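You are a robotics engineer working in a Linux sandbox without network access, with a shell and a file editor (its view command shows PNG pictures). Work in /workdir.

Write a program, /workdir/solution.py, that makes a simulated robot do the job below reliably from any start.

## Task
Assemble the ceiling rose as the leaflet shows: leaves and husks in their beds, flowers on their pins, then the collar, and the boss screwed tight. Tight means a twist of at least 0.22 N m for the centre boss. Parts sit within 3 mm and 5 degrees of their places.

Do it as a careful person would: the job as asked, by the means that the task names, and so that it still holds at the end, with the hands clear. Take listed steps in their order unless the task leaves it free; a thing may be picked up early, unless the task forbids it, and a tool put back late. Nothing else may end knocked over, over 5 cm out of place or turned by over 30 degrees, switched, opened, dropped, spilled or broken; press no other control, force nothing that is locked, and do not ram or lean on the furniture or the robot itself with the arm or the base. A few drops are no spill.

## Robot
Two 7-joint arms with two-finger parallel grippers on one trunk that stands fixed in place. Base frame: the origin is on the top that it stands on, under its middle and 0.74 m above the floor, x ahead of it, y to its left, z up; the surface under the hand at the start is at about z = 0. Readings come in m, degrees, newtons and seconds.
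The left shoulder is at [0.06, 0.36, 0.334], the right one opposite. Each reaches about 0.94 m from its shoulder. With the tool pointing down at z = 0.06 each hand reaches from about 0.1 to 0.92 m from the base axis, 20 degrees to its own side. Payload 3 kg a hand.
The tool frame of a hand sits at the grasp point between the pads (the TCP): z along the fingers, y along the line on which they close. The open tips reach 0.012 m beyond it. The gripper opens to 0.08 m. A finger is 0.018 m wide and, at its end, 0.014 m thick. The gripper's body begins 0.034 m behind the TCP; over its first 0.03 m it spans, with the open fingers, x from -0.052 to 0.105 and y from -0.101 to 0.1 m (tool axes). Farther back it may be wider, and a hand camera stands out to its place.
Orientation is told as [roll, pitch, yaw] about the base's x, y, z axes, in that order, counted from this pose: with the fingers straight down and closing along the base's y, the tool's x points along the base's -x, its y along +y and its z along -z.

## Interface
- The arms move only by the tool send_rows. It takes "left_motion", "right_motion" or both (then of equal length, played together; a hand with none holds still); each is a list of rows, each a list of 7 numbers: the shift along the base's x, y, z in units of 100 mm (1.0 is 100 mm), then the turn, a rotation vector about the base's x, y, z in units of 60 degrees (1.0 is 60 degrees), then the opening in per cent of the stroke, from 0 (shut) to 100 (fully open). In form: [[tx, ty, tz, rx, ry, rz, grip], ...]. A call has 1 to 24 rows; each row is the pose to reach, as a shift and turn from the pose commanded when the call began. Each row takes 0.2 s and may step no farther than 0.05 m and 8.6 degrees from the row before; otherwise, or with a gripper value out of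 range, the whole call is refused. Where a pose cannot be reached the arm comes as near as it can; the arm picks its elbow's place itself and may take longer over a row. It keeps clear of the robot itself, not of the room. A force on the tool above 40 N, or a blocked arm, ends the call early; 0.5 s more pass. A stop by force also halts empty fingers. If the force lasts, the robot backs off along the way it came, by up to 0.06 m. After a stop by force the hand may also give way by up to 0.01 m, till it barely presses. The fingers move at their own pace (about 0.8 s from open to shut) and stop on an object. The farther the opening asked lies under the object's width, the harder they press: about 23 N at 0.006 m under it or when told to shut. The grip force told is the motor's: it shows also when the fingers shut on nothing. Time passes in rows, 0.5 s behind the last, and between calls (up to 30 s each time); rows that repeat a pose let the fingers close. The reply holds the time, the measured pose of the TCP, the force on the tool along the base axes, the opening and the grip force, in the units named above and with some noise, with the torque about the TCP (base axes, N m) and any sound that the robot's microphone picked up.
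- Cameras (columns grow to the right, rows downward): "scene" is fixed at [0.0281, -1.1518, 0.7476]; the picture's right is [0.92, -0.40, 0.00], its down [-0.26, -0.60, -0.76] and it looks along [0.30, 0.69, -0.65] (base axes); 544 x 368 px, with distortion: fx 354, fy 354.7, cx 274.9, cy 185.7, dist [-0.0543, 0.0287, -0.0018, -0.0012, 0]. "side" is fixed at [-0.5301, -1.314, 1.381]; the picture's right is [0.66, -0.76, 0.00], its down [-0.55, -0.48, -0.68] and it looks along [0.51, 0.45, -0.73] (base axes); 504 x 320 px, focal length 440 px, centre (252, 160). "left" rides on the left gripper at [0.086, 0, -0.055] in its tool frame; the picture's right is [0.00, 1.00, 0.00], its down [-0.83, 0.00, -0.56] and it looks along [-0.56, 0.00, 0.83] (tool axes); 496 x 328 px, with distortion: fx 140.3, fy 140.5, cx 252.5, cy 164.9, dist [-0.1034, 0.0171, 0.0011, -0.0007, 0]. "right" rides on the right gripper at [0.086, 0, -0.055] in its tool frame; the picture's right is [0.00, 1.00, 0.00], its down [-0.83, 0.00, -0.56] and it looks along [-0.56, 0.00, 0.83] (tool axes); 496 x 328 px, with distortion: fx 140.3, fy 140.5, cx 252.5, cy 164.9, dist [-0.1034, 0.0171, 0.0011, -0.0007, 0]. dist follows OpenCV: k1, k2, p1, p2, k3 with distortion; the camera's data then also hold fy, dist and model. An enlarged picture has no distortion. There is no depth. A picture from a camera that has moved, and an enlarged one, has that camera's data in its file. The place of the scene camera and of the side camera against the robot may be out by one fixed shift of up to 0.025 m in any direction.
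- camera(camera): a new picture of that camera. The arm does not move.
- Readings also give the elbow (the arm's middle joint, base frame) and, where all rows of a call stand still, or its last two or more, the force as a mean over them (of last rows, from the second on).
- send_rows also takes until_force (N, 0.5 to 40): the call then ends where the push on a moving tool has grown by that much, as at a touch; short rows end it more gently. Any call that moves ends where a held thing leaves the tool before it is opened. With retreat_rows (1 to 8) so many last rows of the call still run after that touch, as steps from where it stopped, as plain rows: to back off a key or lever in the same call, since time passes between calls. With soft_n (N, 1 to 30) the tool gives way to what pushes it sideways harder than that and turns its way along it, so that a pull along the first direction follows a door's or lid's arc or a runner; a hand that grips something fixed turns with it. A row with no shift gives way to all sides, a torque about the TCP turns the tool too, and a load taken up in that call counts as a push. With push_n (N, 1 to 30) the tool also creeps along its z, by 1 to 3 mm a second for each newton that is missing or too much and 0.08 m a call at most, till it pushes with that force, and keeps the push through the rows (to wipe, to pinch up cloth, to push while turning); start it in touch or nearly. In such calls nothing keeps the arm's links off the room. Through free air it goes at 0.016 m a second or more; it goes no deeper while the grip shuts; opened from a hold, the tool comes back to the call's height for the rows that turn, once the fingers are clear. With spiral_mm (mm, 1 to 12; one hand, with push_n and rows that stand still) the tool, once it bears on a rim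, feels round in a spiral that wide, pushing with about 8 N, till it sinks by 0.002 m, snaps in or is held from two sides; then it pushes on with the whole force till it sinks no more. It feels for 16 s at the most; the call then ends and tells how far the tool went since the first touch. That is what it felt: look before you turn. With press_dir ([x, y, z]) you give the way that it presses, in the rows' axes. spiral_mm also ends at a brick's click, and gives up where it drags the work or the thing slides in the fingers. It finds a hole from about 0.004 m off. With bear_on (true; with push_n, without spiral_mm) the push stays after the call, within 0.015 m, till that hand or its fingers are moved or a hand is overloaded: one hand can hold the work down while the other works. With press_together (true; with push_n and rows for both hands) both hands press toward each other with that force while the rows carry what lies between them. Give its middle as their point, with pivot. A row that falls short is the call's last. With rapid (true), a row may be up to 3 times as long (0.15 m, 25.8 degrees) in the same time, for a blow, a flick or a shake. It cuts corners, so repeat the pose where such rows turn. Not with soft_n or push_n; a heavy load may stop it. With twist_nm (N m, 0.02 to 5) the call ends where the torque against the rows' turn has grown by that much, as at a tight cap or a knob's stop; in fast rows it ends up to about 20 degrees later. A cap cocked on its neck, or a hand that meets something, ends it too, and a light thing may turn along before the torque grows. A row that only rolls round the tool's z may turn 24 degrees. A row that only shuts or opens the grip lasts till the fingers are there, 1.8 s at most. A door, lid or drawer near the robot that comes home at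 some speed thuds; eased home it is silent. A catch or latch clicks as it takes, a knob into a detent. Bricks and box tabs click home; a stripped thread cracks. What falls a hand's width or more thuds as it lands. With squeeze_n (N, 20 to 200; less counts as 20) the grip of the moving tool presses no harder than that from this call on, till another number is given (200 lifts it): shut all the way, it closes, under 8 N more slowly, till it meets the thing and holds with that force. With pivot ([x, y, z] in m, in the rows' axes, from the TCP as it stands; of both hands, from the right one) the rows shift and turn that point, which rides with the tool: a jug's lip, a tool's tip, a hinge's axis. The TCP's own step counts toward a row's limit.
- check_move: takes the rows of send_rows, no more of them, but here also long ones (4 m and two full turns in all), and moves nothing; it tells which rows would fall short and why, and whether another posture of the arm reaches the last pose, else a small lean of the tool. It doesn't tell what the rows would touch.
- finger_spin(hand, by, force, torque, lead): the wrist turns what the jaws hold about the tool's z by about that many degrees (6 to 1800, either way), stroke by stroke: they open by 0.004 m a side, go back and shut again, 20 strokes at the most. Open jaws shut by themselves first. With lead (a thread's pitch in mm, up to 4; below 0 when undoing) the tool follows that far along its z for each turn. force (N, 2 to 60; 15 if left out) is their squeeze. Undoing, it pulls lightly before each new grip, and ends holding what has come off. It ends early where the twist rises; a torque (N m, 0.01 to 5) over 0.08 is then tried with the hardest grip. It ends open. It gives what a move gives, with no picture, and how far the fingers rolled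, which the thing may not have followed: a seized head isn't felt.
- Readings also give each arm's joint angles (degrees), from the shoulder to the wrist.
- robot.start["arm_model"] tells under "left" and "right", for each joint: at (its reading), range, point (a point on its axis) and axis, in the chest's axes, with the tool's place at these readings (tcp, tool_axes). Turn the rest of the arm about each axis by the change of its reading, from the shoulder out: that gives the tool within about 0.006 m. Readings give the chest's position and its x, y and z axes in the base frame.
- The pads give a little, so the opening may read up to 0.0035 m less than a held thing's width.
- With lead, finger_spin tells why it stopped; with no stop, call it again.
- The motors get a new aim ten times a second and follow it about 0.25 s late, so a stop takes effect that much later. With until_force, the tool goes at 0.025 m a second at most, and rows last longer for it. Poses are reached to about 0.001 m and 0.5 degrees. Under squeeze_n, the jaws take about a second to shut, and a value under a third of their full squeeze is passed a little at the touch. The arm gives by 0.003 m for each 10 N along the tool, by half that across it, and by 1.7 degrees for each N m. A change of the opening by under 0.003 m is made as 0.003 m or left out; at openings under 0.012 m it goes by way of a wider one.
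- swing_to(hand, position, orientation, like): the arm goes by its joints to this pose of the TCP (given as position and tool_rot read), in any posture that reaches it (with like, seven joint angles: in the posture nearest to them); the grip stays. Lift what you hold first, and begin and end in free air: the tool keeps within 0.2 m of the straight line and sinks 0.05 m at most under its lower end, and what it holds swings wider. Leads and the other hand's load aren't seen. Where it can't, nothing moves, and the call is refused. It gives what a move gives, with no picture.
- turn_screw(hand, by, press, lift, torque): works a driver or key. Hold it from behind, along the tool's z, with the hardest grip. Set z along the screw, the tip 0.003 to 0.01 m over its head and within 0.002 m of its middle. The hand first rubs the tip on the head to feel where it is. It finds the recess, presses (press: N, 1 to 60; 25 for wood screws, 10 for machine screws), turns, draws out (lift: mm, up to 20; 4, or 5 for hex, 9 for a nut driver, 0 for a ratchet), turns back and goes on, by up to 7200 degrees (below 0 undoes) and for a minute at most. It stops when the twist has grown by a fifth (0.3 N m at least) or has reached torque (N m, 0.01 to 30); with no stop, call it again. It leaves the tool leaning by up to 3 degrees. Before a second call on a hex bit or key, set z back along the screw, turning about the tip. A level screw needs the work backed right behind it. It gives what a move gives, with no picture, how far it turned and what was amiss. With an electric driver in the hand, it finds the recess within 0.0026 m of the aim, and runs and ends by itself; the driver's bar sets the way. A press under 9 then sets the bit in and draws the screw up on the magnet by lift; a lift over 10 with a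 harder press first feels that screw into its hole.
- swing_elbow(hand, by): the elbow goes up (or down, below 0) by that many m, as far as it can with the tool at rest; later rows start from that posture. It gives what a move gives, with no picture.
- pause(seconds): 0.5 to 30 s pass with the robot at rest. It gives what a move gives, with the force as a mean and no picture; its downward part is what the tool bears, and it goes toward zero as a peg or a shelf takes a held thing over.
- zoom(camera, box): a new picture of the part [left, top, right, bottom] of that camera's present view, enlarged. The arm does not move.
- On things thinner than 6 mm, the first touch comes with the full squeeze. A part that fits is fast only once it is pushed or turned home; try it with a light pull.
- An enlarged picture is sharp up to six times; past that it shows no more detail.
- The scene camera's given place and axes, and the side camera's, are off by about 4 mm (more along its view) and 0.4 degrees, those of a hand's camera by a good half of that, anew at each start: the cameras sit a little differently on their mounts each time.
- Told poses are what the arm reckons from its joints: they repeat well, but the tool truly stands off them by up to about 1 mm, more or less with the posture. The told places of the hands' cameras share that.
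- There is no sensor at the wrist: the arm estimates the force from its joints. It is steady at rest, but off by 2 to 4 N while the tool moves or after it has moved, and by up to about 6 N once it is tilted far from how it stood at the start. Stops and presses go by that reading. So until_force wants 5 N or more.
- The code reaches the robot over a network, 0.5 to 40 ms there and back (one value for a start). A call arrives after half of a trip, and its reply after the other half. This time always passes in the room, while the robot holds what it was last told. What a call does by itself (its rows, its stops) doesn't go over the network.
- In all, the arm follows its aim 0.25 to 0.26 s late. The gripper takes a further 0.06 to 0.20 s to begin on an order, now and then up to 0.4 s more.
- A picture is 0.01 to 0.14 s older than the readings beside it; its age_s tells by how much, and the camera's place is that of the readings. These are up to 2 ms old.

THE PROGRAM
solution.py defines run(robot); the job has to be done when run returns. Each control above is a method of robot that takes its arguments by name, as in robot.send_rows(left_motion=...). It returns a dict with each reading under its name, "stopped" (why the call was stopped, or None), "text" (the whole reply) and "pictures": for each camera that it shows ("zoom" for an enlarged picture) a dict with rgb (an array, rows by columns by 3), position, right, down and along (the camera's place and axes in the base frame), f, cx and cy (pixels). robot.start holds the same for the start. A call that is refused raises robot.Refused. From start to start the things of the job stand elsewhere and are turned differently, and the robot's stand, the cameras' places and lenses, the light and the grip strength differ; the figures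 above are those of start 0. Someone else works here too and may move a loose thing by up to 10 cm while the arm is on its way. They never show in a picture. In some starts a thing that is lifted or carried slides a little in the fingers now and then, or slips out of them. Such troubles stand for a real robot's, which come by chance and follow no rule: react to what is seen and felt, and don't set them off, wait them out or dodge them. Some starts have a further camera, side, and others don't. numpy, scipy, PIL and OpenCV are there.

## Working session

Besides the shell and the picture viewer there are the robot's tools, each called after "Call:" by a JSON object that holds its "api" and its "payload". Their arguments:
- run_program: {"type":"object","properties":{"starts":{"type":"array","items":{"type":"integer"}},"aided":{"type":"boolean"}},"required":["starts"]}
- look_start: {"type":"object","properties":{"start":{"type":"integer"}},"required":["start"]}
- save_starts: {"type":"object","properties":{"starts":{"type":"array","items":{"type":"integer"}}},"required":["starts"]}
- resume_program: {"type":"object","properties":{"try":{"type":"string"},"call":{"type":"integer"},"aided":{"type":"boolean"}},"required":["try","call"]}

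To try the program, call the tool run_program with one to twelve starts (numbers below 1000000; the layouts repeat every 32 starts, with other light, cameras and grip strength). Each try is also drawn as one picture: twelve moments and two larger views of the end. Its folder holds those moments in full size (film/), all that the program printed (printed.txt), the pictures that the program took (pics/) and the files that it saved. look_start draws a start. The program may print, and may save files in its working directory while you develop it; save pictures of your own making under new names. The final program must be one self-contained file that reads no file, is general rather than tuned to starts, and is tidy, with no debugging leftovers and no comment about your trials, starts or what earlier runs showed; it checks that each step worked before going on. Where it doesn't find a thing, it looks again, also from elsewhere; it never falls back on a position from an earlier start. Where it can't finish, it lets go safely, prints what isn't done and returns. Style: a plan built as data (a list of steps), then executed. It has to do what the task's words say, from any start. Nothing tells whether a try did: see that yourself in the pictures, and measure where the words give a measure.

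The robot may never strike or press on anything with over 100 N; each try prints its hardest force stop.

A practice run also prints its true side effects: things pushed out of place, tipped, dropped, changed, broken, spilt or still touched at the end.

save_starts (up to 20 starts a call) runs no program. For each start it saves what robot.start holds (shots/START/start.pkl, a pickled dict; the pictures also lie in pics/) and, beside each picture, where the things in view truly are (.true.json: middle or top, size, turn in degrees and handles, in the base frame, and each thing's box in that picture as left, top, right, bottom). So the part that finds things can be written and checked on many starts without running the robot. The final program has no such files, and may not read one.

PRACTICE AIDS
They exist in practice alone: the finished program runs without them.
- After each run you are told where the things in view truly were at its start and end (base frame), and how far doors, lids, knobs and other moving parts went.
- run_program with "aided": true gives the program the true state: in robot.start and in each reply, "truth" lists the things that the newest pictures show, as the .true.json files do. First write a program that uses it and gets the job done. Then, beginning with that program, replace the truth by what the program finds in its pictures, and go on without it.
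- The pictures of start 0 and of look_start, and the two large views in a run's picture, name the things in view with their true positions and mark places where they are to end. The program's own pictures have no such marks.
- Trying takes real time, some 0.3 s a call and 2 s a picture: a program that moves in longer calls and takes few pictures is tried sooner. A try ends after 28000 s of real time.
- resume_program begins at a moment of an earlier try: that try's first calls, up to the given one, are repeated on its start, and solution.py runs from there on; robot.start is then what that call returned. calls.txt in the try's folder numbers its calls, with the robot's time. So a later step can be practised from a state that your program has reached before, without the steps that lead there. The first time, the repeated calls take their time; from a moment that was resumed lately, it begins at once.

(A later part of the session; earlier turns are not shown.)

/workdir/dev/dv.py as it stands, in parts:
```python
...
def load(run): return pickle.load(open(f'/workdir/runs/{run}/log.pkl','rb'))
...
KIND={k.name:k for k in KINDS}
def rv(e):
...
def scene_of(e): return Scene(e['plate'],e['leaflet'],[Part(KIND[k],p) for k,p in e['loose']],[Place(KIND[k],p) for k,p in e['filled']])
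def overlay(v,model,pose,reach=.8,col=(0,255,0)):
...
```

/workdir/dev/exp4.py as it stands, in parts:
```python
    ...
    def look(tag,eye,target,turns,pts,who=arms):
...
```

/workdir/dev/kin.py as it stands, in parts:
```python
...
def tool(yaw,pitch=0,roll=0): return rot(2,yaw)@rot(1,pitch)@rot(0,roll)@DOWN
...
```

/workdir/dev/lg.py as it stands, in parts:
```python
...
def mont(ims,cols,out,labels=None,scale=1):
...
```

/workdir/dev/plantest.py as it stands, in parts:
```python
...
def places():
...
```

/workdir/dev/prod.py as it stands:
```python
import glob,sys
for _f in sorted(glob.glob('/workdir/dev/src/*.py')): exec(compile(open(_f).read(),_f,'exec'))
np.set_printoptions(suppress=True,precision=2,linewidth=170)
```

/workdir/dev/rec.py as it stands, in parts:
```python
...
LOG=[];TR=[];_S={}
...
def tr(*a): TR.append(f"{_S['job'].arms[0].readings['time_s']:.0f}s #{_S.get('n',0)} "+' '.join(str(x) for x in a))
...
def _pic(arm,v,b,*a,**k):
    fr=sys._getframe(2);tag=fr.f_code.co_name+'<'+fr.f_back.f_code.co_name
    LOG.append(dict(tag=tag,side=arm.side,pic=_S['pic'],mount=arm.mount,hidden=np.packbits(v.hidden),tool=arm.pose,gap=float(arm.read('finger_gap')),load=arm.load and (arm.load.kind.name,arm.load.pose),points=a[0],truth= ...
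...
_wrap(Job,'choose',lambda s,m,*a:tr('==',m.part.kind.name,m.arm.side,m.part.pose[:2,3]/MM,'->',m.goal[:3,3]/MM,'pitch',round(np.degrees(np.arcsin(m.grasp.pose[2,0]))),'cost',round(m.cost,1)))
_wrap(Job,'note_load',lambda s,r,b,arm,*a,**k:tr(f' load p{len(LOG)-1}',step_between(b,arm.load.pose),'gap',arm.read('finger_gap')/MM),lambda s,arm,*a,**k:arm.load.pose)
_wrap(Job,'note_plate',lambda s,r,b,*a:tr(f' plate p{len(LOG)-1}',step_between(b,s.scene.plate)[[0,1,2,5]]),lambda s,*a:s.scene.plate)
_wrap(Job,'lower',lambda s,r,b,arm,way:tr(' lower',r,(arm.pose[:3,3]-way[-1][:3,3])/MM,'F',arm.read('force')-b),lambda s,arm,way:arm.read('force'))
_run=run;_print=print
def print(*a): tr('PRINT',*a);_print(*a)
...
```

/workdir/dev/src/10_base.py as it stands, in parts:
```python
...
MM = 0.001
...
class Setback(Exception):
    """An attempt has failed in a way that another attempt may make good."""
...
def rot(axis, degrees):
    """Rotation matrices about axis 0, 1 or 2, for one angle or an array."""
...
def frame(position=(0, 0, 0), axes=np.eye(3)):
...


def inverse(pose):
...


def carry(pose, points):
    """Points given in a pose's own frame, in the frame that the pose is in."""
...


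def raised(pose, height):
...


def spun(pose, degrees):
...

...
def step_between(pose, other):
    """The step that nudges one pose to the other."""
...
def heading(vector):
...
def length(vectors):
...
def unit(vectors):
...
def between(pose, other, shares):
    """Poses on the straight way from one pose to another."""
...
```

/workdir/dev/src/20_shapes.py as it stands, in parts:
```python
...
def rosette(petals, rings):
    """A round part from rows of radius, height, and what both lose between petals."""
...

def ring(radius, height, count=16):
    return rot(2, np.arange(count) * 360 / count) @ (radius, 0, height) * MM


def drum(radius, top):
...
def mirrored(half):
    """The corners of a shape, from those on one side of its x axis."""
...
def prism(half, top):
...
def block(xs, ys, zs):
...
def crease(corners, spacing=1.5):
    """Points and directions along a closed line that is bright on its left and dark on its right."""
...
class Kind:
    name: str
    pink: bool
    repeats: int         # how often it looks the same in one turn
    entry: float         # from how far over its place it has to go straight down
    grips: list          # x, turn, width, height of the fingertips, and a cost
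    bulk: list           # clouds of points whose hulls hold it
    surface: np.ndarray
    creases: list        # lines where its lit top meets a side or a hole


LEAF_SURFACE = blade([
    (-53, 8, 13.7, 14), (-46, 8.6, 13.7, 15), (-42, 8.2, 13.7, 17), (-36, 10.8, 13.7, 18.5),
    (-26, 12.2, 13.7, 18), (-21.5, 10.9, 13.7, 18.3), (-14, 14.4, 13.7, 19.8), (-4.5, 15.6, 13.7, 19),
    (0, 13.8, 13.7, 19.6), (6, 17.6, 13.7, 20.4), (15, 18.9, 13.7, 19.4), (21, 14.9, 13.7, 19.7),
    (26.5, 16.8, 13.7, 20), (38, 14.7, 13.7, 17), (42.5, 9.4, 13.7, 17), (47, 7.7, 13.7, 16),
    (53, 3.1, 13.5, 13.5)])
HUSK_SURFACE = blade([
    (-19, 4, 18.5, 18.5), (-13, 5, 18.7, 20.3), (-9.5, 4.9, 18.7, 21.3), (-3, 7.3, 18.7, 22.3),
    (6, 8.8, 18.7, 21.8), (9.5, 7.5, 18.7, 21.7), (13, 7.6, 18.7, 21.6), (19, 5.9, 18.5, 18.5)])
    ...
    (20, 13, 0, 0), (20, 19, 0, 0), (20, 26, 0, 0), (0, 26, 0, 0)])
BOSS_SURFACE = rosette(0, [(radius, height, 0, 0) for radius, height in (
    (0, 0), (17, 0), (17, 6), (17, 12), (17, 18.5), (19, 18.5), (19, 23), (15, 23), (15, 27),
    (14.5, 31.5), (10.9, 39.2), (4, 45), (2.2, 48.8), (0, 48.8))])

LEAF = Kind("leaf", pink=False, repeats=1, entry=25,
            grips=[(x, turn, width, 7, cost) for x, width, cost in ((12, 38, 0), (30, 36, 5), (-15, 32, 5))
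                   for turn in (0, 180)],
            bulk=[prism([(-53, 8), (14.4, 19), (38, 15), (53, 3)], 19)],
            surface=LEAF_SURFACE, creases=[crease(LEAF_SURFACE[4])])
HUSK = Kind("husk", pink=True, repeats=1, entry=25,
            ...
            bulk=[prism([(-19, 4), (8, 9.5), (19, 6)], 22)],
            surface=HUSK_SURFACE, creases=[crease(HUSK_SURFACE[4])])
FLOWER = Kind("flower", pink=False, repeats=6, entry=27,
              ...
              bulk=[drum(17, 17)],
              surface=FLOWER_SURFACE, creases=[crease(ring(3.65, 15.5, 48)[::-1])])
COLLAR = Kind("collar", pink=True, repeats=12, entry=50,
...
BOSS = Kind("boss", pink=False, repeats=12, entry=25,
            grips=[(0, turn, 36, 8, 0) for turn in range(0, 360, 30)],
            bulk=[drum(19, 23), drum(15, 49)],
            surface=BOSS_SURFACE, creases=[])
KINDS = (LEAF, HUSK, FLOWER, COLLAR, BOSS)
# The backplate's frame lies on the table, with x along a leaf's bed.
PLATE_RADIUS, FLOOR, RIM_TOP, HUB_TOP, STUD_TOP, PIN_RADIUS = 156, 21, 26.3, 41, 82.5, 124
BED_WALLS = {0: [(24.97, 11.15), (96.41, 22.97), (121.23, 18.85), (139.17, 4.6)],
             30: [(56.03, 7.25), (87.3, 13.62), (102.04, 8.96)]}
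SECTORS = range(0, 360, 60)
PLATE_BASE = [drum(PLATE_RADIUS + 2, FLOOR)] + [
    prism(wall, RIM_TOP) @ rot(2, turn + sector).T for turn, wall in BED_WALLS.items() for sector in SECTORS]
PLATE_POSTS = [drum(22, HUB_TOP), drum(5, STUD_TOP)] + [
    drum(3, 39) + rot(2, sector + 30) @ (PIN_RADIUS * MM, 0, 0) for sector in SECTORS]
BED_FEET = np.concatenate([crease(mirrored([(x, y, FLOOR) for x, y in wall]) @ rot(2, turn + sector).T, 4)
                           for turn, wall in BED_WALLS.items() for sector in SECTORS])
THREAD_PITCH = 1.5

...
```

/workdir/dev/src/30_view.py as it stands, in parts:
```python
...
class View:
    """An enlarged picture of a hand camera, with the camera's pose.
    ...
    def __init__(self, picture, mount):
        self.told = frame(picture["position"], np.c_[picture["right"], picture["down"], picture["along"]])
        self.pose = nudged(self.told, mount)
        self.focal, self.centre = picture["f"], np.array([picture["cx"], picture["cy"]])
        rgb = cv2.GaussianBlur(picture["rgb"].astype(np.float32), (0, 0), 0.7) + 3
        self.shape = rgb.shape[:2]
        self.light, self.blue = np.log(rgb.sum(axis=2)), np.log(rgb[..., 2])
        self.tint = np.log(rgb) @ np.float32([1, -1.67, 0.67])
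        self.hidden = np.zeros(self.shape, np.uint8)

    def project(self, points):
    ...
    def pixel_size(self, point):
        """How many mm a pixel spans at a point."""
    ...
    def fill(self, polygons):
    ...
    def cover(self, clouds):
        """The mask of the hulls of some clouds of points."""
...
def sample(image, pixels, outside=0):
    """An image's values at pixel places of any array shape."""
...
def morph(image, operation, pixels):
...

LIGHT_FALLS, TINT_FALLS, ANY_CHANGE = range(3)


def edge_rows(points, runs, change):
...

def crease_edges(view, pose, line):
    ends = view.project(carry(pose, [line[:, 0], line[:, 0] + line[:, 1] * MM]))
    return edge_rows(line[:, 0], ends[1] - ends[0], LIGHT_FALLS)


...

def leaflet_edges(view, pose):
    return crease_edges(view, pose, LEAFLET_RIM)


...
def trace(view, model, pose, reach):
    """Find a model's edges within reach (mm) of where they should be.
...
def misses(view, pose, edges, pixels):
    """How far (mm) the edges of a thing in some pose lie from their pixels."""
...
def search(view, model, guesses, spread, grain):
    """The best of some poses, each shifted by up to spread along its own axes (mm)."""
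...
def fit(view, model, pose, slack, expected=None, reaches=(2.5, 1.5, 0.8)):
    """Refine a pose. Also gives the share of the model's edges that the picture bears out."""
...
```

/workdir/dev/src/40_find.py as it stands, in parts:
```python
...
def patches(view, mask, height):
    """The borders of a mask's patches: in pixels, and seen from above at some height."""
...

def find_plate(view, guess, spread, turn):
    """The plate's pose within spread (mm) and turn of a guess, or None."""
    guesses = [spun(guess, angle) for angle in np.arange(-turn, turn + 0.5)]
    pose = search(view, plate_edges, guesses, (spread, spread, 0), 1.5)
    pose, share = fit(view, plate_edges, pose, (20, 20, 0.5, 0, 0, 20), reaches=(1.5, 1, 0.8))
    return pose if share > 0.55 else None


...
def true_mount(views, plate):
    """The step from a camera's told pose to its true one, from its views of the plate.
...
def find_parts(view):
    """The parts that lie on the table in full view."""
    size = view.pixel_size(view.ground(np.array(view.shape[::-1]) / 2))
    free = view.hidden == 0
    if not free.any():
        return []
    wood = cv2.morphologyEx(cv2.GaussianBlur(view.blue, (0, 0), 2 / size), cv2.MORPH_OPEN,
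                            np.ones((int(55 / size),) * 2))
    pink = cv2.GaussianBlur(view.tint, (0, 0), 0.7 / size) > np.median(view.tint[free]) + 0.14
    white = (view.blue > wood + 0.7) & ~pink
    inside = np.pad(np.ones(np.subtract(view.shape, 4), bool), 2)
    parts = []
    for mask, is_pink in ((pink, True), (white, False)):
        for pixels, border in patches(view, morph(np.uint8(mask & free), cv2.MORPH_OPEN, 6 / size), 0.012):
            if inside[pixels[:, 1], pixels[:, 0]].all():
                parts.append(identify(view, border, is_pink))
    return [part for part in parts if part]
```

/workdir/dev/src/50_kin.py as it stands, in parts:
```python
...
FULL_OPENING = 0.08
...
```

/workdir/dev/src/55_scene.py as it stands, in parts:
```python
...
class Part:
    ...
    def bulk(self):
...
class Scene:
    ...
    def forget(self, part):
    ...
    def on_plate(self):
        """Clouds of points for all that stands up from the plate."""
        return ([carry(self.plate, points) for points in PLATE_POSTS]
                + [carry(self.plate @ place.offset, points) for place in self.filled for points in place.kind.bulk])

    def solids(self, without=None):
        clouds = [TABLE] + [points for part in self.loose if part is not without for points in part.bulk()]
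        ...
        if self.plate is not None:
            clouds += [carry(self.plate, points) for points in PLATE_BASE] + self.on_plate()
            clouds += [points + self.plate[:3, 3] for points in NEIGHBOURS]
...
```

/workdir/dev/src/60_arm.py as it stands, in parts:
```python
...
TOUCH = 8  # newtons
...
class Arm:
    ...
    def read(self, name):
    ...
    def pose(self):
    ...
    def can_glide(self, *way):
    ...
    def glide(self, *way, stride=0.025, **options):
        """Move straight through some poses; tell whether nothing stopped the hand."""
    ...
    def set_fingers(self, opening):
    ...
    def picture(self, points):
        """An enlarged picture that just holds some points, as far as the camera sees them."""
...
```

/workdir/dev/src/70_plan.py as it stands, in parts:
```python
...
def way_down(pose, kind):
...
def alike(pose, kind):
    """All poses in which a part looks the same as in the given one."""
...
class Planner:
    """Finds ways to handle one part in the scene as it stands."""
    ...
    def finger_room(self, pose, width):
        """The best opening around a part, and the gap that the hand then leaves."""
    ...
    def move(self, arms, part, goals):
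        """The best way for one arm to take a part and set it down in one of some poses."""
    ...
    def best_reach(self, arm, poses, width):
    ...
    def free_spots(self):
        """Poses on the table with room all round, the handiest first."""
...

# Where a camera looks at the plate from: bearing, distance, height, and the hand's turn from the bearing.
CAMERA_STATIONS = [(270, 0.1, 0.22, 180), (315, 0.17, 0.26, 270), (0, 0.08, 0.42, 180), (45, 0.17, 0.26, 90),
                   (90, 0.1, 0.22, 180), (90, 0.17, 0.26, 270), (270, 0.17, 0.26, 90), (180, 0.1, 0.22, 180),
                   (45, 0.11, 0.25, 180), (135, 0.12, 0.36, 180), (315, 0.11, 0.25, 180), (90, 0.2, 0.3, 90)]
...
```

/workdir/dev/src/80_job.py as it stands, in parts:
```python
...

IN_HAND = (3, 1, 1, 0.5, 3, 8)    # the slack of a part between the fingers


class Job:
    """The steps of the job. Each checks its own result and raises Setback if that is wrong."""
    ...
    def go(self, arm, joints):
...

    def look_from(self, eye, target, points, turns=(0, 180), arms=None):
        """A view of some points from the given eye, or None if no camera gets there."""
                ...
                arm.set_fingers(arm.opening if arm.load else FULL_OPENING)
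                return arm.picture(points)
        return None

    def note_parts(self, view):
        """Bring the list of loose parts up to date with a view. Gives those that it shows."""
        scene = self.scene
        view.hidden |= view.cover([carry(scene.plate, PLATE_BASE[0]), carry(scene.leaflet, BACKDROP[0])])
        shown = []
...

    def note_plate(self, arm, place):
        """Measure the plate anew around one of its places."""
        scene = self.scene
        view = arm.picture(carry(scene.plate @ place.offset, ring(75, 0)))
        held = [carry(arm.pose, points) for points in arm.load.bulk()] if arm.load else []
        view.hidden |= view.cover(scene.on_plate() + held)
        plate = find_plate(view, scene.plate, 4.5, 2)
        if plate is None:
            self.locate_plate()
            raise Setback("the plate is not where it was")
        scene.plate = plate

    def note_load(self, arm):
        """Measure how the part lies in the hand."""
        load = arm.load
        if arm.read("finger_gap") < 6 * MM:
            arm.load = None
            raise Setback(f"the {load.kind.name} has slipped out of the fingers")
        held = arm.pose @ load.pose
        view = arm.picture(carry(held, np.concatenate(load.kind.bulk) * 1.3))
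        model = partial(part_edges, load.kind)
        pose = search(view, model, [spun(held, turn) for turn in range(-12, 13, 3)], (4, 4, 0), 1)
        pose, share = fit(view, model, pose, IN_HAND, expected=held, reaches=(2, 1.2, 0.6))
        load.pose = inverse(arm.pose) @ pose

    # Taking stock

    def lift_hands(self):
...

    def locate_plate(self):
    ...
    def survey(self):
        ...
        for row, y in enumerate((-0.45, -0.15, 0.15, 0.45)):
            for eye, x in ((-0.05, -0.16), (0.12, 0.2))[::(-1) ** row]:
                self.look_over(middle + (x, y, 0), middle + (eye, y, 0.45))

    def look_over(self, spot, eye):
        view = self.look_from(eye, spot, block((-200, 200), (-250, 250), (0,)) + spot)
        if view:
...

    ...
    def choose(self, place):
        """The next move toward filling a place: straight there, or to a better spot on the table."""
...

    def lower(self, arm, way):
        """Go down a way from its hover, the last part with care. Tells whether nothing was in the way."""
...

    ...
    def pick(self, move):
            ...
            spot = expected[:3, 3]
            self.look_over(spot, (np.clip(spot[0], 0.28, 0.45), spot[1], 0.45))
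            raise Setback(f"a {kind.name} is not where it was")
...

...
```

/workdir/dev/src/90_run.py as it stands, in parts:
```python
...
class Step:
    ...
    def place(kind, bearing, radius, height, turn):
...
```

View /workdir/view/a.png

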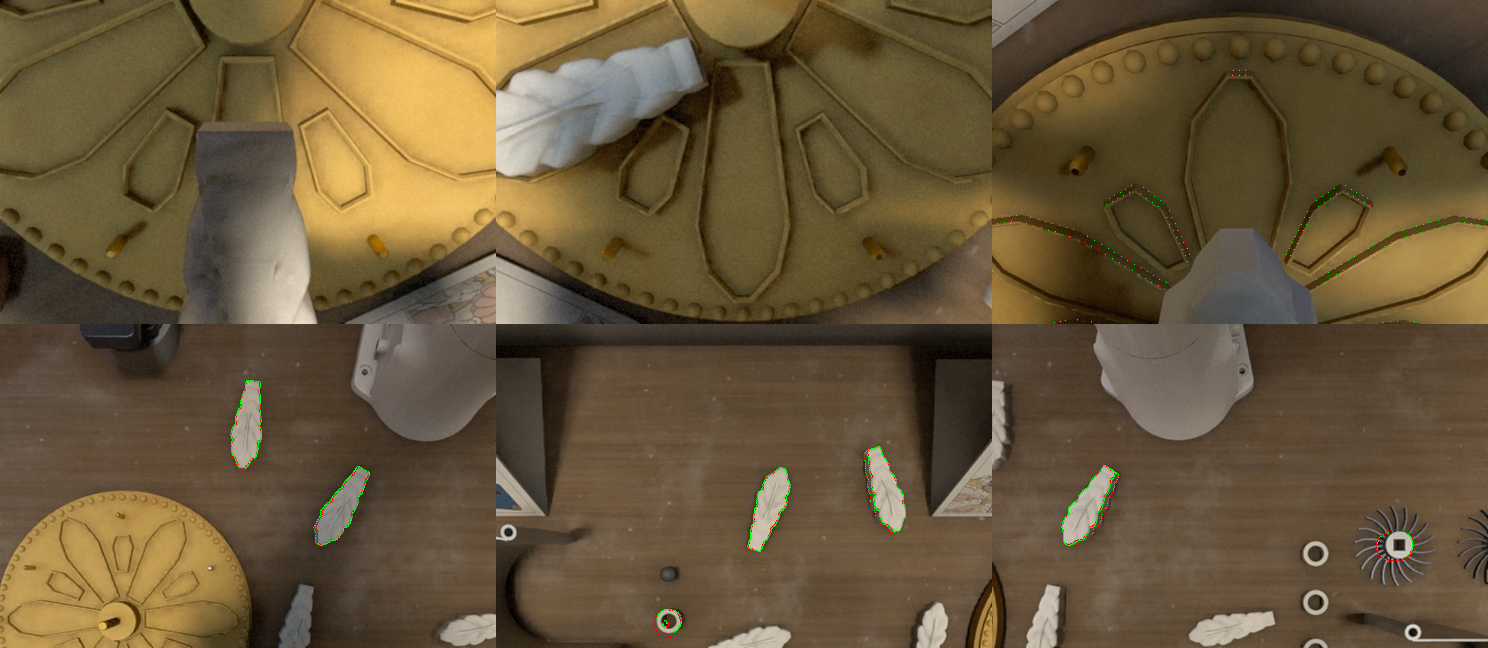

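```bash
cd /workdir/dev/src && python - <<'E'
s=open('20_shapes.py').read()
s=s.replace('''def ring(radius''','''def turned(profile, count=72):
    """A round surface from rows of radius and height."""
    return np.array([ring(radius, height, count) for radius, height in profile])


def ring(radius''')
s=s.replace('''BOSS_SURFACE = rosette(0, [(radius, height, 0, 0) for radius, height in (
''','''BOSS_SURFACE = turned([
''').replace("(2.2, 48.8), (0, 48.8))])","(2.2, 48.8), (0, 48.8)])")
s=s.replace("    creases: list        # lines where its lit top meets a side or a hole","    creases: list        # lines where its top meets a side\n    holes: list")
s=s.replace("creases=[crease(LEAF_SURFACE[4])])","creases=[crease(LEAF_SURFACE[4])], holes=[])").replace("creases=[crease(HUSK_SURFACE[4])])","creases=[], holes=[])")
s=s.replace("creases=[crease(ring(","creases=[], holes=[crease(ring(").replace("surface=BOSS_SURFACE, creases=[])","surface=BOSS_SURFACE, creases=[], holes=[])")
a=s.index("BED_FEET =");b=s.index("THREAD_PITCH")
s=s[:a]+'''OUTER_FEET = np.concatenate([crease(mirrored([(x, y, FLOOR) for x, y in wall]) @ rot(2, turn + sector).T, 4)
                             for turn, wall in BED_WALLS.items() for sector in SECTORS])
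INNER_FEET = np.stack([OUTER_FEET[:, 0] + OUTER_FEET[:, 1] @ rot(2, -90) * 2.9 * MM, -OUTER_FEET[:, 1]], axis=1)
PLATE_SURFACE = turned([(0, 0), (PLATE_RADIUS, 0), (PLATE_RADIUS, 15), (153, FLOOR), (0, FLOOR)], 180)
PIN_SURFACES = [turned([(0, FLOOR), *[(3, z) for z in range(FLOOR, 37, 3)], (1.5, 39), (0, 39)], 12)
                + rot(2, sector + 30) @ (PIN_RADIUS * MM, 0, 0) for sector in SECTORS]
'''+s[b:]
open('20_shapes.py','w').write(s)
s=open('30_view.py').read()
a=s.index("def crease_edges");b=s.index("def leaflet_edges")
s=s[:a]+'''def crease_edges(view, pose, line, change=LIGHT_FALLS):
    ends = view.project(carry(pose, [line[:, 0], line[:, 0] + line[:, 1] * MM]))
    return edge_rows(line[:, 0], ends[1] - ends[0], change)


def outline_edges(view, pose, surface, change):
    """The edges where a surface turns away from the camera, with nothing of it behind them."""
    grid = view.project(carry(pose, surface))
    ahead = np.roll(grid, -1, axis=1)
    quads = np.stack([grid[:-1], ahead[:-1], ahead[1:], grid[1:]], axis=2)
    a, b = quads[:, :, 2] - quads[:, :, 0], quads[:, :, 3] - quads[:, :, 1]
    facing = (a[..., 0] * b[..., 1] < a[..., 1] * b[..., 0]).astype(int)
    around, upward = facing[1:] - facing[:-1], np.roll(facing, 1, axis=1) - facing
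    points = np.concatenate([(surface + np.roll(surface, -1, axis=1))[1:-1][around != 0],
                             (surface[1:] + surface[:-1])[upward != 0]]) / 2
    runs = np.concatenate([((ahead - grid)[1:-1] * around[..., None])[around != 0],
                           ((grid[1:] - grid[:-1]) * upward[..., None])[upward != 0]])
    edges = edge_rows(points, runs, change)
    beyond = view.project(carry(pose, points)) + 2 * edges[:, 3:5]
    return edges[sample(view.fill(quads[facing > 0]), beyond) < 0.5]


def part_edges(kind, view, pose):
    outline = outline_edges(view, pose, kind.surface, TINT_FALLS if kind.pink else ANY_CHANGE)
    outline[sample(view.gold, view.project(carry(pose, outline[:, :3]))) > 0.5, 5] = TINT_FALLS
    return np.concatenate([outline, *[crease_edges(view, pose, line, ANY_CHANGE) for line in kind.creases],
                           *[crease_edges(view, pose, line) for line in kind.holes]])


def wall_edges(view, pose, feet, height):
    """The tops and feet of those walls that face the camera: they look dark."""
    sight = unit(carry(inverse(pose), view.pose[:3, 3]) - feet[:, 0])
    feet = feet[np.cross(sight, feet[:, 1])[:, 2] > 0.2]
    tops = feet + [(0, 0, height * MM), (0, 0, 0)]
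    return crease_edges(view, pose, np.concatenate([tops, feet * [[1], [-1]]]))


def plate_edges(view, pose):
    return np.concatenate([
        wall_edges(view, pose, OUTER_FEET, RIM_TOP - FLOOR), wall_edges(view, pose, INNER_FEET, 2.8),
        outline_edges(view, pose, PLATE_SURFACE, TINT_FALLS) * (1, 1, 1, -1, -1, 1),
        *[outline_edges(view, pose, surface, ANY_CHANGE) for surface in PIN_SURFACES]])


'''+s[b:]
s=s.replace("        self.hidden = np.zeros(self.shape, np.uint8)\n","        self.hidden = np.zeros(self.shape, np.uint8)    # where other things are in the way\n        self.gold = np.zeros(self.shape, np.uint8)      # where the bare plate should show\n")
open('30_view.py','w').write(s)
E
cd ..; export OMP_NUM_THREADS=1 OPENBLAS_NUM_THREADS=1; cat > t2.py <<'E'
from dv import *
import lg
L=load('009_start27');V=[]
true=frame((.355,-.015,0),rot(2,-30))
for i in [*range(3,15),24,30,35,41]:
    e=L[i];v=rv(e);sc=scene_of(e);held=[carry(e['tool']@e['load'][1],p) for p in LEAF.bulk] if e['load'] else [];c=sc.on_plate();v.hidden|=v.cover(c[:2]+c[8:]+held);V.append((v,true))
Z=[e[3] for e in lg.load('005_start26') if e[0]=='zoom'];t2=frame((.355,-.065,0),rot(2,-90))
for i in (0,1,2,3,4,5,9,10,22,23):
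    v=View(Z[i],np.array([1.92,1.31,1.81,.095,-.227,.096]));v.rgb=Z[i]['rgb'].copy();v.hidden=v.cover([carry(t2,p) for p in PLATE_POSTS[:2]]);V.append((v,t2))
G=dict(otop=lambda v,p:(lambda e:e[e[:,2]>.022])(wall_edges(v,p,OUTER_FEET,5.3)),ofoot=lambda v,p:(lambda e:e[e[:,2]<.022])(wall_edges(v,p,OUTER_FEET,5.3)),
 itop=lambda v,p:(lambda e:e[e[:,2]>.022])(wall_edges(v,p,INNER_FEET,2.8)),ifoot=lambda v,p:(lambda e:e[e[:,2]<.022])(wall_edges(v,p,INNER_FEET,2.8)),
 rim=lambda v,p:outline_edges(v,p,PLATE_SURFACE,TINT_FALLS)*(1,1,1,-1,-1,1),pin=lambda v,p:np.concatenate([outline_edges(v,p,s,ANY_CHANGE) for s in PIN_SURFACES]))
ims=[];A=[];B=[]
for k,(v,t) in enumerate(V):
    p=search(v,plate_edges,[t],(3,3,0),1);p,sh=fit(v,plate_edges,p,(9,9,3,.1,.1,9),reaches=(1.5,1,.8))
    o=[]
    for n,g in G.items():
        e,px,s=trace(v,g,p,1.0 if n!='rim' else 2);m=misses(v,p,e,px);o.append(f'{n} {len(e):3d} {s:.2f} {np.median(m) if len(m) else 0:5.2f}')
        if n=='pin' and len(e):
            e2=e.copy();e2[:,:2]*=1+1/124;A.append(np.c_[misses(v,p,e2,px)-m,np.ones(len(m))]);B.append(m)
    print(f'{v.pixel_size(p[:3,3]):.2f}',step_between(t,p)[[0,1,2,5]].round(1),f'{sh:.2f}',' | '.join(o))
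    if k in(12,13,22): ims.append(overlay(v,plate_edges,p))
print(np.linalg.lstsq(np.concatenate(A),-np.concatenate(B))[0])
mont(ims,3,'a')
E
python t2.py
```

```text
1.10 [-0.5  2.7  1.   0.1] 0.78 otop 131 0.86  0.33 | ofoot 129 0.88  0.25 | itop 192 0.83  0.82 | ifoot 208 0.90  0.54 | rim  76 0.49  0.90 | pin 112 0.80  0.66
1.05 [-1.6 -1.1  1.5 -0. ] 0.87 otop 189 0.99 -0.08 | ofoot 187 0.99  0.08 | itop 240 0.90  0.71 | ifoot 267 0.99  0.24 | rim  99 0.66  1.50 | pin 107 0.76  0.31
0.99 [-2.5 -0.4  1.4 -0. ] 0.64 otop  14 0.47  0.00 | ofoot  17 0.57  0.74 | itop 113 0.82  0.37 | ifoot  59 0.43  1.04 | rim  93 0.62  0.90 | pin 112 0.84  0.52
1.06 [-1.4  1.1  0.7  0. ] 0.90 otop 183 0.97  0.00 | ofoot 186 0.99  0.08 | itop 247 0.94  0.87 | ifoot 261 0.99  0.24 | rim 126 0.82  0.90 | pin  99 0.77  0.48
1.09 [ 0.4 -1.2  1.4  0.1] 0.81 otop 147 0.99  0.24 | ofoot 148 0.99  0.41 | itop 132 0.58  1.30 | ifoot 225 0.97  0.24 | rim 122 0.78  1.10 | pin 109 0.78  0.41
1.05 [ 1.9  1.2  2.5 -0. ] 0.91 otop 190 0.99 -0.08 | ofoot 191 1.00  0.08 | itop 227 0.97  0.71 | ifoot 232 0.99  0.24 | rim 126 0.84  0.80 | pin  90 0.64  0.39
1.08 [ 0.9 -0.   2.  -0. ] 0.65 otop 113 0.75  0.32 | ofoot 129 0.87  0.40 | itop  99 0.43  0.89 | ifoot 201 0.87  0.16 | rim  39 0.26 -0.30 | pin  97 0.69  0.81
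1.04 [-0.6  1.4  4.4 -0.1] 0.85 otop 186 0.98 -0.12 | ofoot 185 0.98  0.08 | itop 215 0.80  1.01 | ifoot 265 0.99  0.16 | rim  70 0.48  0.70 | pin 106 0.77  0.93
0.99 [-0.2  0.1  2.5 -0.1] 0.53 otop   9 0.30  0.59 | ofoot  13 0.43  0.30 | itop  52 0.41  0.85 | ifoot  88 0.70  0.37 | rim  43 0.29  1.20 | pin 109 0.81  0.82
1.04 [-0.2 -1.4  3.4  0. ] 0.75 otop 189 1.00 -0.08 | ofoot 176 0.94  0.08 | itop 152 0.57  1.18 | ifoot 238 0.88 -0.04 | rim  39 0.27  0.40 | pin 103 0.75  0.86
1.08 [-0.2  0.4  2.5 -0.1] 0.67 otop 143 0.96  0.16 | ofoot 147 0.99  0.65 | itop  65 0.28  1.38 | ifoot 216 0.94 -0.08 | rim  54 0.36  0.05 | pin  84 0.60  0.89
1.05 [ 1.1 -2.4  2.8 -0.2] 0.71 otop 189 0.99 -0.16 | ofoot 179 0.95  0.16 | itop 103 0.42  1.26 | ifoot 208 0.86 -0.16 | rim  56 0.38  0.40 | pin  93 0.66  0.86
0.43 [0.4 0.3 0.1 0.1] 0.85 otop   0 0.00  0.00 | ofoot   0 0.00  0.00 | itop  22 0.63  0.17 | ifoot  36 0.97  0.12 | rim  36 1.00  0.10 | pin  41 0.85  0.40
0.58 [-1.1  0.2 -0.6  0. ] 0.88 otop  80 0.98  0.00 | ofoot  95 0.95  0.10 | itop  77 1.00  0.00 | ifoot  80 0.98 -0.15 | rim  40 0.95 -0.10 | pin  30 0.62 -0.45
0.43 [ 0.4  0.1 -0.1  0.1] 0.85 otop   0 0.00  0.00 | ofoot   0 0.00  0.00 | itop  22 0.73  0.20 | ifoot  23 0.77  0.10 | rim  34 0.92  0.00 | pin  36 0.75  0.37
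0.57 [0.  0.8 0.4 0.1] 0.83 otop  67 0.99  0.05 | ofoot  75 0.90  0.00 | itop  44 0.88 -0.05 | ifoot  48 0.94 -0.07 | rim  46 1.00  0.15 | pin  15 0.34 -0.05
1.10 [0.4 0.6 1.2 0.1] 0.69 otop   0 0.00  0.00 | ofoot   0 0.00  0.00 | itop  75 0.78  0.50 | ifoot  56 0.58  0.83 | rim 101 0.75  0.30 | pin  83 0.75  0.25
1.11 [-0.3  1.1  1.5  0.2] 0.67 otop   0 0.00  0.00 | ofoot   0 0.00  0.00 | itop  73 0.75  0.08 | ifoot  39 0.40  0.66 | rim 116 0.86  0.50 | pin  80 0.73  0.50
1.10 [-1.3  0.   2.3 -0.1] 0.73 otop   0 0.00  0.00 | ofoot   0 0.00  0.00 | itop  74 0.77  0.25 | ifoot  41 0.42  0.83 | rim 134 0.99  0.20 | pin  69 0.63  0.08
1.10 [-0.7 -0.5  2.  -0.1] 0.77 otop   4 0.13  0.83 | ofoot   4 0.13  0.41 | itop  84 0.80  0.50 | ifoot  55 0.52  0.83 | rim 131 0.97  0.30 | pin  84 0.76  0.37
0.82 [-0.   0.3  0.5 -0.1] 0.84 otop  81 0.94  0.06 | ofoot  87 0.97  0.12 | itop  90 0.74  0.31 | ifoot 117 0.89  0.18 | rim  76 1.00  0.20 | pin  42 0.54  0.37
0.47 [-0.6  0.9 -0.5  0. ] 0.76 otop   0 0.00  0.00 | ofoot   0 0.00  0.00 | itop  10 0.33 -0.05 | ifoot   5 0.17 -0.10 | rim   1 0.03  1.90 | pin  38 0.97  0.35
0.82 [ 0.1  0.4  0.4 -0. ] 0.85 otop  82 0.94  0.06 | ofoot  77 0.84  0.06 | itop 118 0.89  0.24 | ifoot 127 0.91  0.37 | rim  72 0.96  0.15 | pin  45 0.54  0.31
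0.47 [-0.5  0.9  0.5 -0.2] 0.73 otop   0 0.00  0.00 | ofoot   0 0.00  0.00 | itop  13 0.43  0.05 | ifoot  13 0.43  0.00 | rim   1 0.03  1.90 | pin  26 0.70 -0.05
0.82 [-0.   0.4  0.4 -0.1] 0.90 otop  80 0.94  0.03 | ofoot  87 0.98  0.12 | itop 118 0.87  0.31 | ifoot 139 0.96  0.37 | rim  76 1.00  0.30 | pin  52 0.63  0.15
0.47 [-0.  -0.1  0.5  0. ] 0.76 otop   0 0.00  0.00 | ofoot   0 0.00  0.00 | itop  18 0.60  0.32 | ifoot  18 0.60 -0.23 | rim   1 0.03  0.70 | pin  21 0.57 -0.10
[-0.22 -0.45]
```

```bash
cd /workdir/dev/src && python - <<'E'
s=open('20_shapes.py').read()
a=s.index("PLATE_BASE =");b=s.index("OUTER_FEET =")
s=s[:a]+'''PINS = ring(PIN_RADIUS, 0, 12)[1::2]
PLATE_DISC = drum(PLATE_RADIUS + 2, FLOOR)
PLATE_HUB = [drum(22, HUB_TOP), drum(5, STUD_TOP)]
PLATE_TRIM = [drum(3, 39) + pin for pin in PINS] + [
    prism(wall, RIM_TOP) @ rot(2, turn + sector).T for turn, wall in BED_WALLS.items() for sector in SECTORS]
'''+s[b:]
a=s.index("PIN_SURFACES =");b=s.index("THREAD_PITCH")
s=s[:a]+"PIN_SURFACE = turned([(0, FLOOR), (2.8, FLOOR), (2.8, 26), (2.8, 31), (2.8, 36), (1.5, 39), (0, 39)], 8)\n"+s[b:]
s=s.replace("82.5, 124","82.5, 123.8")
open('20_shapes.py','w').write(s)
s=open('30_view.py').read()
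s=s.replace('''    tops = feet + [(0, 0, height * MM), (0, 0, 0)]
    return crease_edges(view, pose, np.concatenate([tops, feet * [[1], [-1]]]))
''','''    rise = np.array([0, 0, height / 2 * MM, 0, 0, 0])
    middles = crease_edges(view, pose, feet) + rise
    halves = view.project(carry(pose, feet[:, 0])) - view.project(carry(pose, middles[:, :3]))
    blurred = rise * np.maximum(1.4 / abs((halves * middles[:, 3:5]).sum(axis=1, keepdims=True)), 1)
    return np.concatenate([middles + blurred, (middles - blurred) * OTHER_WAY])
''')
s=s.replace("TINT_FALLS) * (1, 1, 1, -1, -1, 1),","TINT_FALLS) * OTHER_WAY,").replace("outline_edges(view, pose, surface, ANY_CHANGE) for surface in PIN_SURFACES","outline_edges(view, pose, PIN_SURFACE + pin, ANY_CHANGE) for pin in PINS")
s=s.replace("ANY_CHANGE = range(3)\n","ANY_CHANGE = range(3)\nOTHER_WAY = (1, 1, 1, -1, -1, 1)\n")
s=s.replace('''def wall_edges(''','''def held_edges(kind, offset, gap, view, pose):
    """A part's edges in a frame between the fingers, in which the part has the pose offset."""
    edges = part_edges(kind, view, pose @ offset)
    edges[:, :3] = carry(offset, edges[:, :3])
    return edges[(abs(edges[:, 1]) < gap / 2 + 2 * MM) | (edges[:, 0] > 12 * MM)]


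def wall_edges(''')
open('30_view.py','w').write(s)
s=open('40_find.py').read()
s=s.replace('''def find_plate(view, guess, spread, turn):''','''def find_plate(view, guess, spread, turn):''').replace("pose, (20, 20, 0.5, 0, 0, 20), reaches=(1.5, 1, 0.8))","pose, (spread, spread, 0, 0, 0, turn), guess, reaches=(1.5, 1, 0.8))")
s+='''def find_in_hand(view, tool, load, gap):
    """The pose of a held part in the tool's frame, or None."""
    held = tool @ load.pose
    ahead = unit(np.cross(held[:3, 2], tool[:3, 1]))
    hinge = frame(carry(tool, (0, 0, 6 * MM)), np.c_[ahead, -tool[:3, 1], np.cross(tool[:3, 1], ahead)])
    offset = inverse(hinge) @ held
    model = partial(held_edges, load.kind, offset, gap)
    pose = search(view, model, [spun(hinge, turn) for turn in range(-15, 16, 3)], (3, 1, 0), 1)
    pose, share = fit(view, model, pose, (3, 1, 1, 0.5, 2, 8), hinge, reaches=(2, 1.2, 0.6))
    return inverse(tool) @ pose @ offset if share > 0.3 else None


'''
s=s.replace('''        for pixels, border in patches(view, morph(np.uint8(mask & free), cv2.MORPH_OPEN, 6 / size), 0.012):
            if inside[pixels[:, 1], pixels[:, 0]].all():
''','''        for pixels, border in patches(view, morph(np.uint8(mask & free), cv2.MORPH_OPEN, 6 / size), 0.012):
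            enclosed = cv2.fillPoly(np.zeros(view.shape, np.uint8), [pixels], 1) > 0
            if inside[enclosed].all() and mask[enclosed].mean() > 0.83:
''')
open('40_find.py','w').write(s)
s=open('55_scene.py').read()
s=s.replace("for points in PLATE_POSTS]","for points in PLATE_HUB]").replace("for points in PLATE_BASE]","for points in [PLATE_DISC] + PLATE_TRIM]")
open('55_scene.py','w').write(s)
s=open('70_plan.py').read()
s=s.replace('''

# Where a camera''','''
    def way_aside(self, arms, arm, width, goals):
        """How an arm sets its load down on the table, if possible within reach of the goals."""
        fallback = None
        for poses in self.free_spots():
            reaches = [self.reach(arm, pose @ inverse(arm.load.pose), width) for pose in poses]
            for reach in sorted(filter(None, reaches), key=lambda reach: reach.cost):
                if self.move(arms, Part(self.kind, reach.way[-1] @ arm.load.pose), goals):
                    return reach
                fallback = fallback or reach
        return fallback


# Where a camera''')
open('70_plan.py','w').write(s)

s=open('80_job.py').read()
s=s.replace("IN_HAND = (3, 1, 1, 0.5, 3, 8)    # the slack of a part between the fingers\n\n\n",'''def nearest(poses, pose):
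    """The one of some poses that is turned most like the given one."""
    return min(poses, key=lambda other: length(step_between(pose, other)[3:]))


''')
s=s.replace("PLATE_BASE[0]","PLATE_DISC")
a=s.index("    def note_plate");b=s.index("    # Taking stock")
s=s[:a]+'''    def note_plate(self, arm, place):
        """Measure the plate anew around one of its places."""
        scene = self.scene
        view = self.look(arm, carry(scene.plate @ place.offset, ring(85, 0)))
        held = [carry(arm.pose, points) for points in arm.load.bulk()] if arm.load else []
        view.hidden |= view.cover(scene.on_plate() + held)
        plate = find_plate(view, scene.plate, 3, 1)
        if plate is None:
            self.locate_plate()
            raise Setback("the plate is not where it was")
        scene.plate = plate

    def feel_load(self, arm):
        if arm.read("finger_gap") < 6 * MM:
            kind, arm.load = arm.load.kind, None
            raise Setback(f"a {kind.name} has slipped out of the fingers")

    def note_load(self, arm):
        """Measure how the part lies in the hand. Tells whether that worked."""
        self.feel_load(arm)
        view = self.look(arm, carry(arm.pose @ arm.load.pose, np.concatenate(arm.load.kind.bulk) * 1.2))
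        pose = find_in_hand(view, arm.pose, arm.load, arm.read("finger_gap"))
        if pose is not None:
            arm.load.pose = pose
        return pose is not None

'''+s[b:]
s=s.replace('''    def look_from(''','''    def look(self, arm, points):
        view = arm.picture(points)
        if self.scene.plate is not None:
            disc = view.cover([carry(self.scene.plate, drum(PLATE_RADIUS - 3, FLOOR))])
            view.gold = disc > view.cover(self.scene.on_plate()[len(PLATE_HUB):])
        return view

    def look_from(''').replace("return arm.picture(points)","return self.look(arm, points)")
s=s.replace("((-0.05, -0.16), (0.12, 0.2))","((-0.05, -0.15), (0.1, 0.18))").replace("middle + (eye, y, 0.45)","middle + (eye, y, 0.5)").replace("block((-200, 200), (-250, 250), (0,)) + spot","block((-240, 240), (-250, 250), (0,)) + spot").replace("spot[1], 0.45))","spot[1], 0.5))")
a=s.index("    def lower(")
s=s[:a]+'''    def lower(self, arm, pose, kind):
        """Come down to a pose from its hover, ever slower. Tells whether nothing was in the way."""
        hover, entry, _ = way_down(pose, kind)
        if not arm.can_glide(hover, entry, pose):
            self.mishaps.append((arm.side, pose))
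            raise Setback(f"the {arm.side} arm does not reach down there")
        return (arm.glide(hover, *between(hover, entry, [0.6]), stride=0.012)
                and arm.glide(entry, stride=0.005, until_force=TOUCH)
                and arm.glide(pose, stride=0.0025, until_force=TOUCH))

    def rise(self, arm, kind):
        arm.glide(*way_down(arm.pose, kind)[1::-1], stride=0.012)

    def pick(self, move):
        arm, part, grasp, kind = move.arm, move.part, move.grasp, move.part.kind
        self.go(arm, move.pick.joints)
        arm.set_fingers(FULL_OPENING)
        spot = part.pose[:3, 3]
        if part not in self.note_parts(self.look(arm, ring(100, 0) + spot)):
            self.scene.forget(part)
            self.look_over(spot, (np.clip(spot[0], 0.28, 0.45), spot[1], 0.5))
            raise Setback(f"a {kind.name} is not where it was")
        pose = nearest([pose @ grasp.pose for pose in alike(part.pose, kind)], arm.pose)
        opening, gap = Planner(self.scene, part, self.mishaps).finger_room(pose, grasp.width)
        if gap < MM or length(step_between(arm.pose, pose)[3:]) > 10:
            raise Setback(f"a {kind.name} has to be taken another way")
        arm.set_fingers(opening)
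        if self.lower(arm, pose, kind):
            arm.set_fingers(0)
            if abs(arm.read("finger_gap") - grasp.width) < 6 * MM:
                arm.load = Part(kind, inverse(arm.pose) @ pose @ inverse(grasp.pose))
                self.scene.forget(part)
                self.rise(arm, kind)
                return arm
        arm.set_fingers(opening)
        self.rise(arm, kind)
        self.mishaps.append((arm.side, pose))
        raise Setback(f"the fingers did not get hold of a {kind.name}")

    def let_go(self, arm, reach):
        kind, arm.load = arm.load.kind, None
        arm.set_fingers(min(reach.opening, arm.read("finger_gap") + 9 * MM))
        self.rise(arm, kind)

    def seat(self, arm, place):
        """Bring the load to its place. Tells whether that worked; if not, the hand still holds it."""
        load, kind = arm.load, place.kind
        for _ in range(3):
            self.feel_load(arm)
            goals = alike(self.scene.plate @ place.offset, kind)
            reach = Planner(self.scene, load, self.mishaps).best_reach(
                arm, [goal @ inverse(load.pose) for goal in goals], arm.read("finger_gap") + MM)
            if not reach:
                return False
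            self.go(arm, reach.joints)
            arm.glide(reach.way[0])
            self.note_plate(arm, place)
            if not self.note_load(arm):
                return False
            goal = nearest(alike(self.scene.plate @ place.offset, kind), arm.pose @ load.pose)
            self.lower(arm, raised(goal, -0.3 * MM) @ inverse(load.pose), kind)
            self.note_load(arm)
            if kind is BOSS:
                return True
            if step_between(goal, arm.pose @ load.pose)[2] < 2:
                self.let_go(arm, reach)
                self.scene.filled.append(place)
                self.look(arm, carry(goal, ring(60, 0)))
                return True
            self.rise(arm, kind)
        return False

    def set_aside(self, arm, place):
        """Put the load on a free spot of the table, to take hold of it anew."""
        load, goals = arm.load, alike(self.scene.plate @ place.offset, place.kind)
        reach = Planner(self.scene, load, self.mishaps).way_aside(self.arms, arm, arm.read("finger_gap") + MM, goals)
        if not reach:
            raise Setback(f"there is no room to put a {load.kind.name} down")
        goal = reach.way[-1] @ load.pose
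        self.go(arm, reach.joints)
        arm.glide(reach.way[0])
        self.note_load(arm)
        self.lower(arm, goal @ inverse(load.pose), load.kind)
        self.let_go(arm, reach)
        self.scene.loose.append(Part(load.kind, goal))

    def fit_part(self, place):
        for _ in range(4):
            arm = next((arm for arm in self.arms if arm.load), None) or self.pick(self.choose(place))
            if self.seat(arm, place):
                return
            self.set_aside(arm, place)
        raise Setback(f"the {place.kind.name} does not go into its place")


'''
open('80_job.py','w').write(s)
s=open('../rec.py').read()
s=s.replace("fr=sys._getframe(2);","fr=sys._getframe(2);fr=fr.f_back if fr.f_code.co_name=='look' else fr;")
s=s.replace("lambda s,r,b,arm,way:tr(' lower',r,(arm.pose[:3,3]-way[-1][:3,3])/MM,'F',arm.read('force')-b),lambda s,arm,way:","lambda s,r,b,arm,pose,*a:tr(' lower',r,(arm.pose[:3,3]-pose[:3,3])/MM,'F',arm.read('force')-b),lambda s,arm,*a:")
s=s.replace("tr(f' load p{len(LOG)-1}',step_between(b,arm.load.pose),","tr(f' load p{len(LOG)-1}',r,step_between(np.eye(4),arm.load.pose@inverse(b)),")
open('../rec.py','w').write(s)
E
cd ..; export OMP_NUM_THREADS=1 OPENBLAS_NUM_THREADS=1; sed -i 's/c\[:2\]+c\[8:\]+held/c+held/; s/PLATE_POSTS\[:2\]/PLATE_HUB/; s/for s in PIN_SURFACES/for s in PIN_SURFACE+PINS[:,None,None]/' t2.py; python t2.py | cut -c1-34 | paste - - - ; cat >> dv.py <<'E'
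def rvg(e):
    v=rv(e);sc=scene_of(e)
    if sc.plate is not None: v.gold=v.cover([carry(sc.plate,drum(PLATE_RADIUS-3,FLOOR))])>v.cover(sc.on_plate()[2:])
    return v
E
python - <<'E'
from dv import *
L=load('009_start27');ims=[]
for a in (3,9):
    V=[rv(e) for e in L[a:a+6]]
    for v in V: v.hidden|=v.cover(scene_of(L[a]).on_plate())
    m,p=true_mount(V,L[a]['plate']);print(m,p[:2,3]/MM,heading(p[:,0]))
for i,e in enumerate(L):
    if e['tag'].startswith('note_load'):
        v=rvg(e);ld=Part(KIND[e['load'][0]],e['load'][1]);p=find_in_hand(v,e['tool'],ld,e['gap']);print(i,step_between(np.eye(4),p@inverse(ld.pose)),trace(v,partial(part_edges,LEAF),e['tool']@p,.6)[2])
        ims.append(overlay(v,partial(part_edges,LEAF),e['tool']@p,.6))
mont(ims[:6:2],3,'a')
E
```

```text
1.09 [-0.3  2.1  1.9  0.3] 0.88 ot	1.05 [-1.6 -1.2  1.7  0.1] 0.91 ot	0.99 [-1.4  0.5  3.2  0.1] 0.87 ot
1.06 [-1.4  1.   0.8  0.1] 0.93 ot	1.08 [ 0.2 -1.   2.6  0. ] 0.94 ot	1.05 [ 1.9  1.1  2.5 -0. ] 0.94 ot
1.07 [ 1.3 -0.5  3.6 -0. ] 0.79 ot	1.04 [-0.3  1.2  5.  -0.1] 0.91 ot	0.98 [ 0.7 -0.1  5.   0. ] 0.69 ot
1.04 [ 0.1 -0.2  5.4 -0. ] 0.91 ot	1.07 [-0.6  1.   4.7 -0.1] 0.89 ot	1.04 [ 0.8 -1.9  3.9 -0.2] 0.86 ot
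0.43 [0.5 0.4 0.2 0.1] 0.89 otop  	0.58 [-1.   0.2 -0.5  0. ] 0.89 ot	0.43 [ 0.6  0.  -0.   0.2] 0.85 ot
0.57 [0.  0.8 0.3 0.1] 0.87 otop  	1.10 [-0.1  0.2  1.6 -0.1] 0.84 ot	1.10 [0.2 0.3 1.5 0. ] 0.81 otop  
1.10 [-0.6  0.4  1.6 -0.1] 0.86 ot	1.10 [-0.7  0.2  1.6 -0. ] 0.93 ot	0.82 [ 0.   0.5  0.5 -0.1] 0.91 ot
0.47 [-0.7  0.6 -0.8  0. ] 0.76 ot	0.82 [0.1 0.4 0.3 0. ] 0.91 otop  	0.47 [-0.2  0.  -0.2  0.2] 0.75 ot
0.82 [-0.   0.4  0.5 -0.1] 0.95 ot	0.47 [-0.2 -0.1  1.1 -0.1] 0.94 ot	[-0.26 -0.39]
[ 0.05 -2.09  1.27  0.06  0.12  0.08] [355.33 -14.63] -29.98868302662436
[ 0.75 -1.12  6.12  0.14 -0.02 -0.25] [355.68 -15.24] -29.833683746871863
31 [ 0.21 -1.    0.17  0.    0.59 -0.54] 0.7307692307692307
32 [ 3.29  0.16 -0.7   0.02  0.77 -0.82] 0.4217391304347826
42 [ 1.35  1.01  0.93 -0.2   0.14  0.51] 0.6333333333333333
43 [ 0.87  0.18  0.32 -2.02  0.26 12.  ] 0.7546468401486989
71 [-1.33  0.56  0.25  0.02 -0.35  0.37] 0.7294117647058823
72 [ 0.03  0.81 -0.83 -0.05  0.31 -0.07] 0.39552238805970147
```

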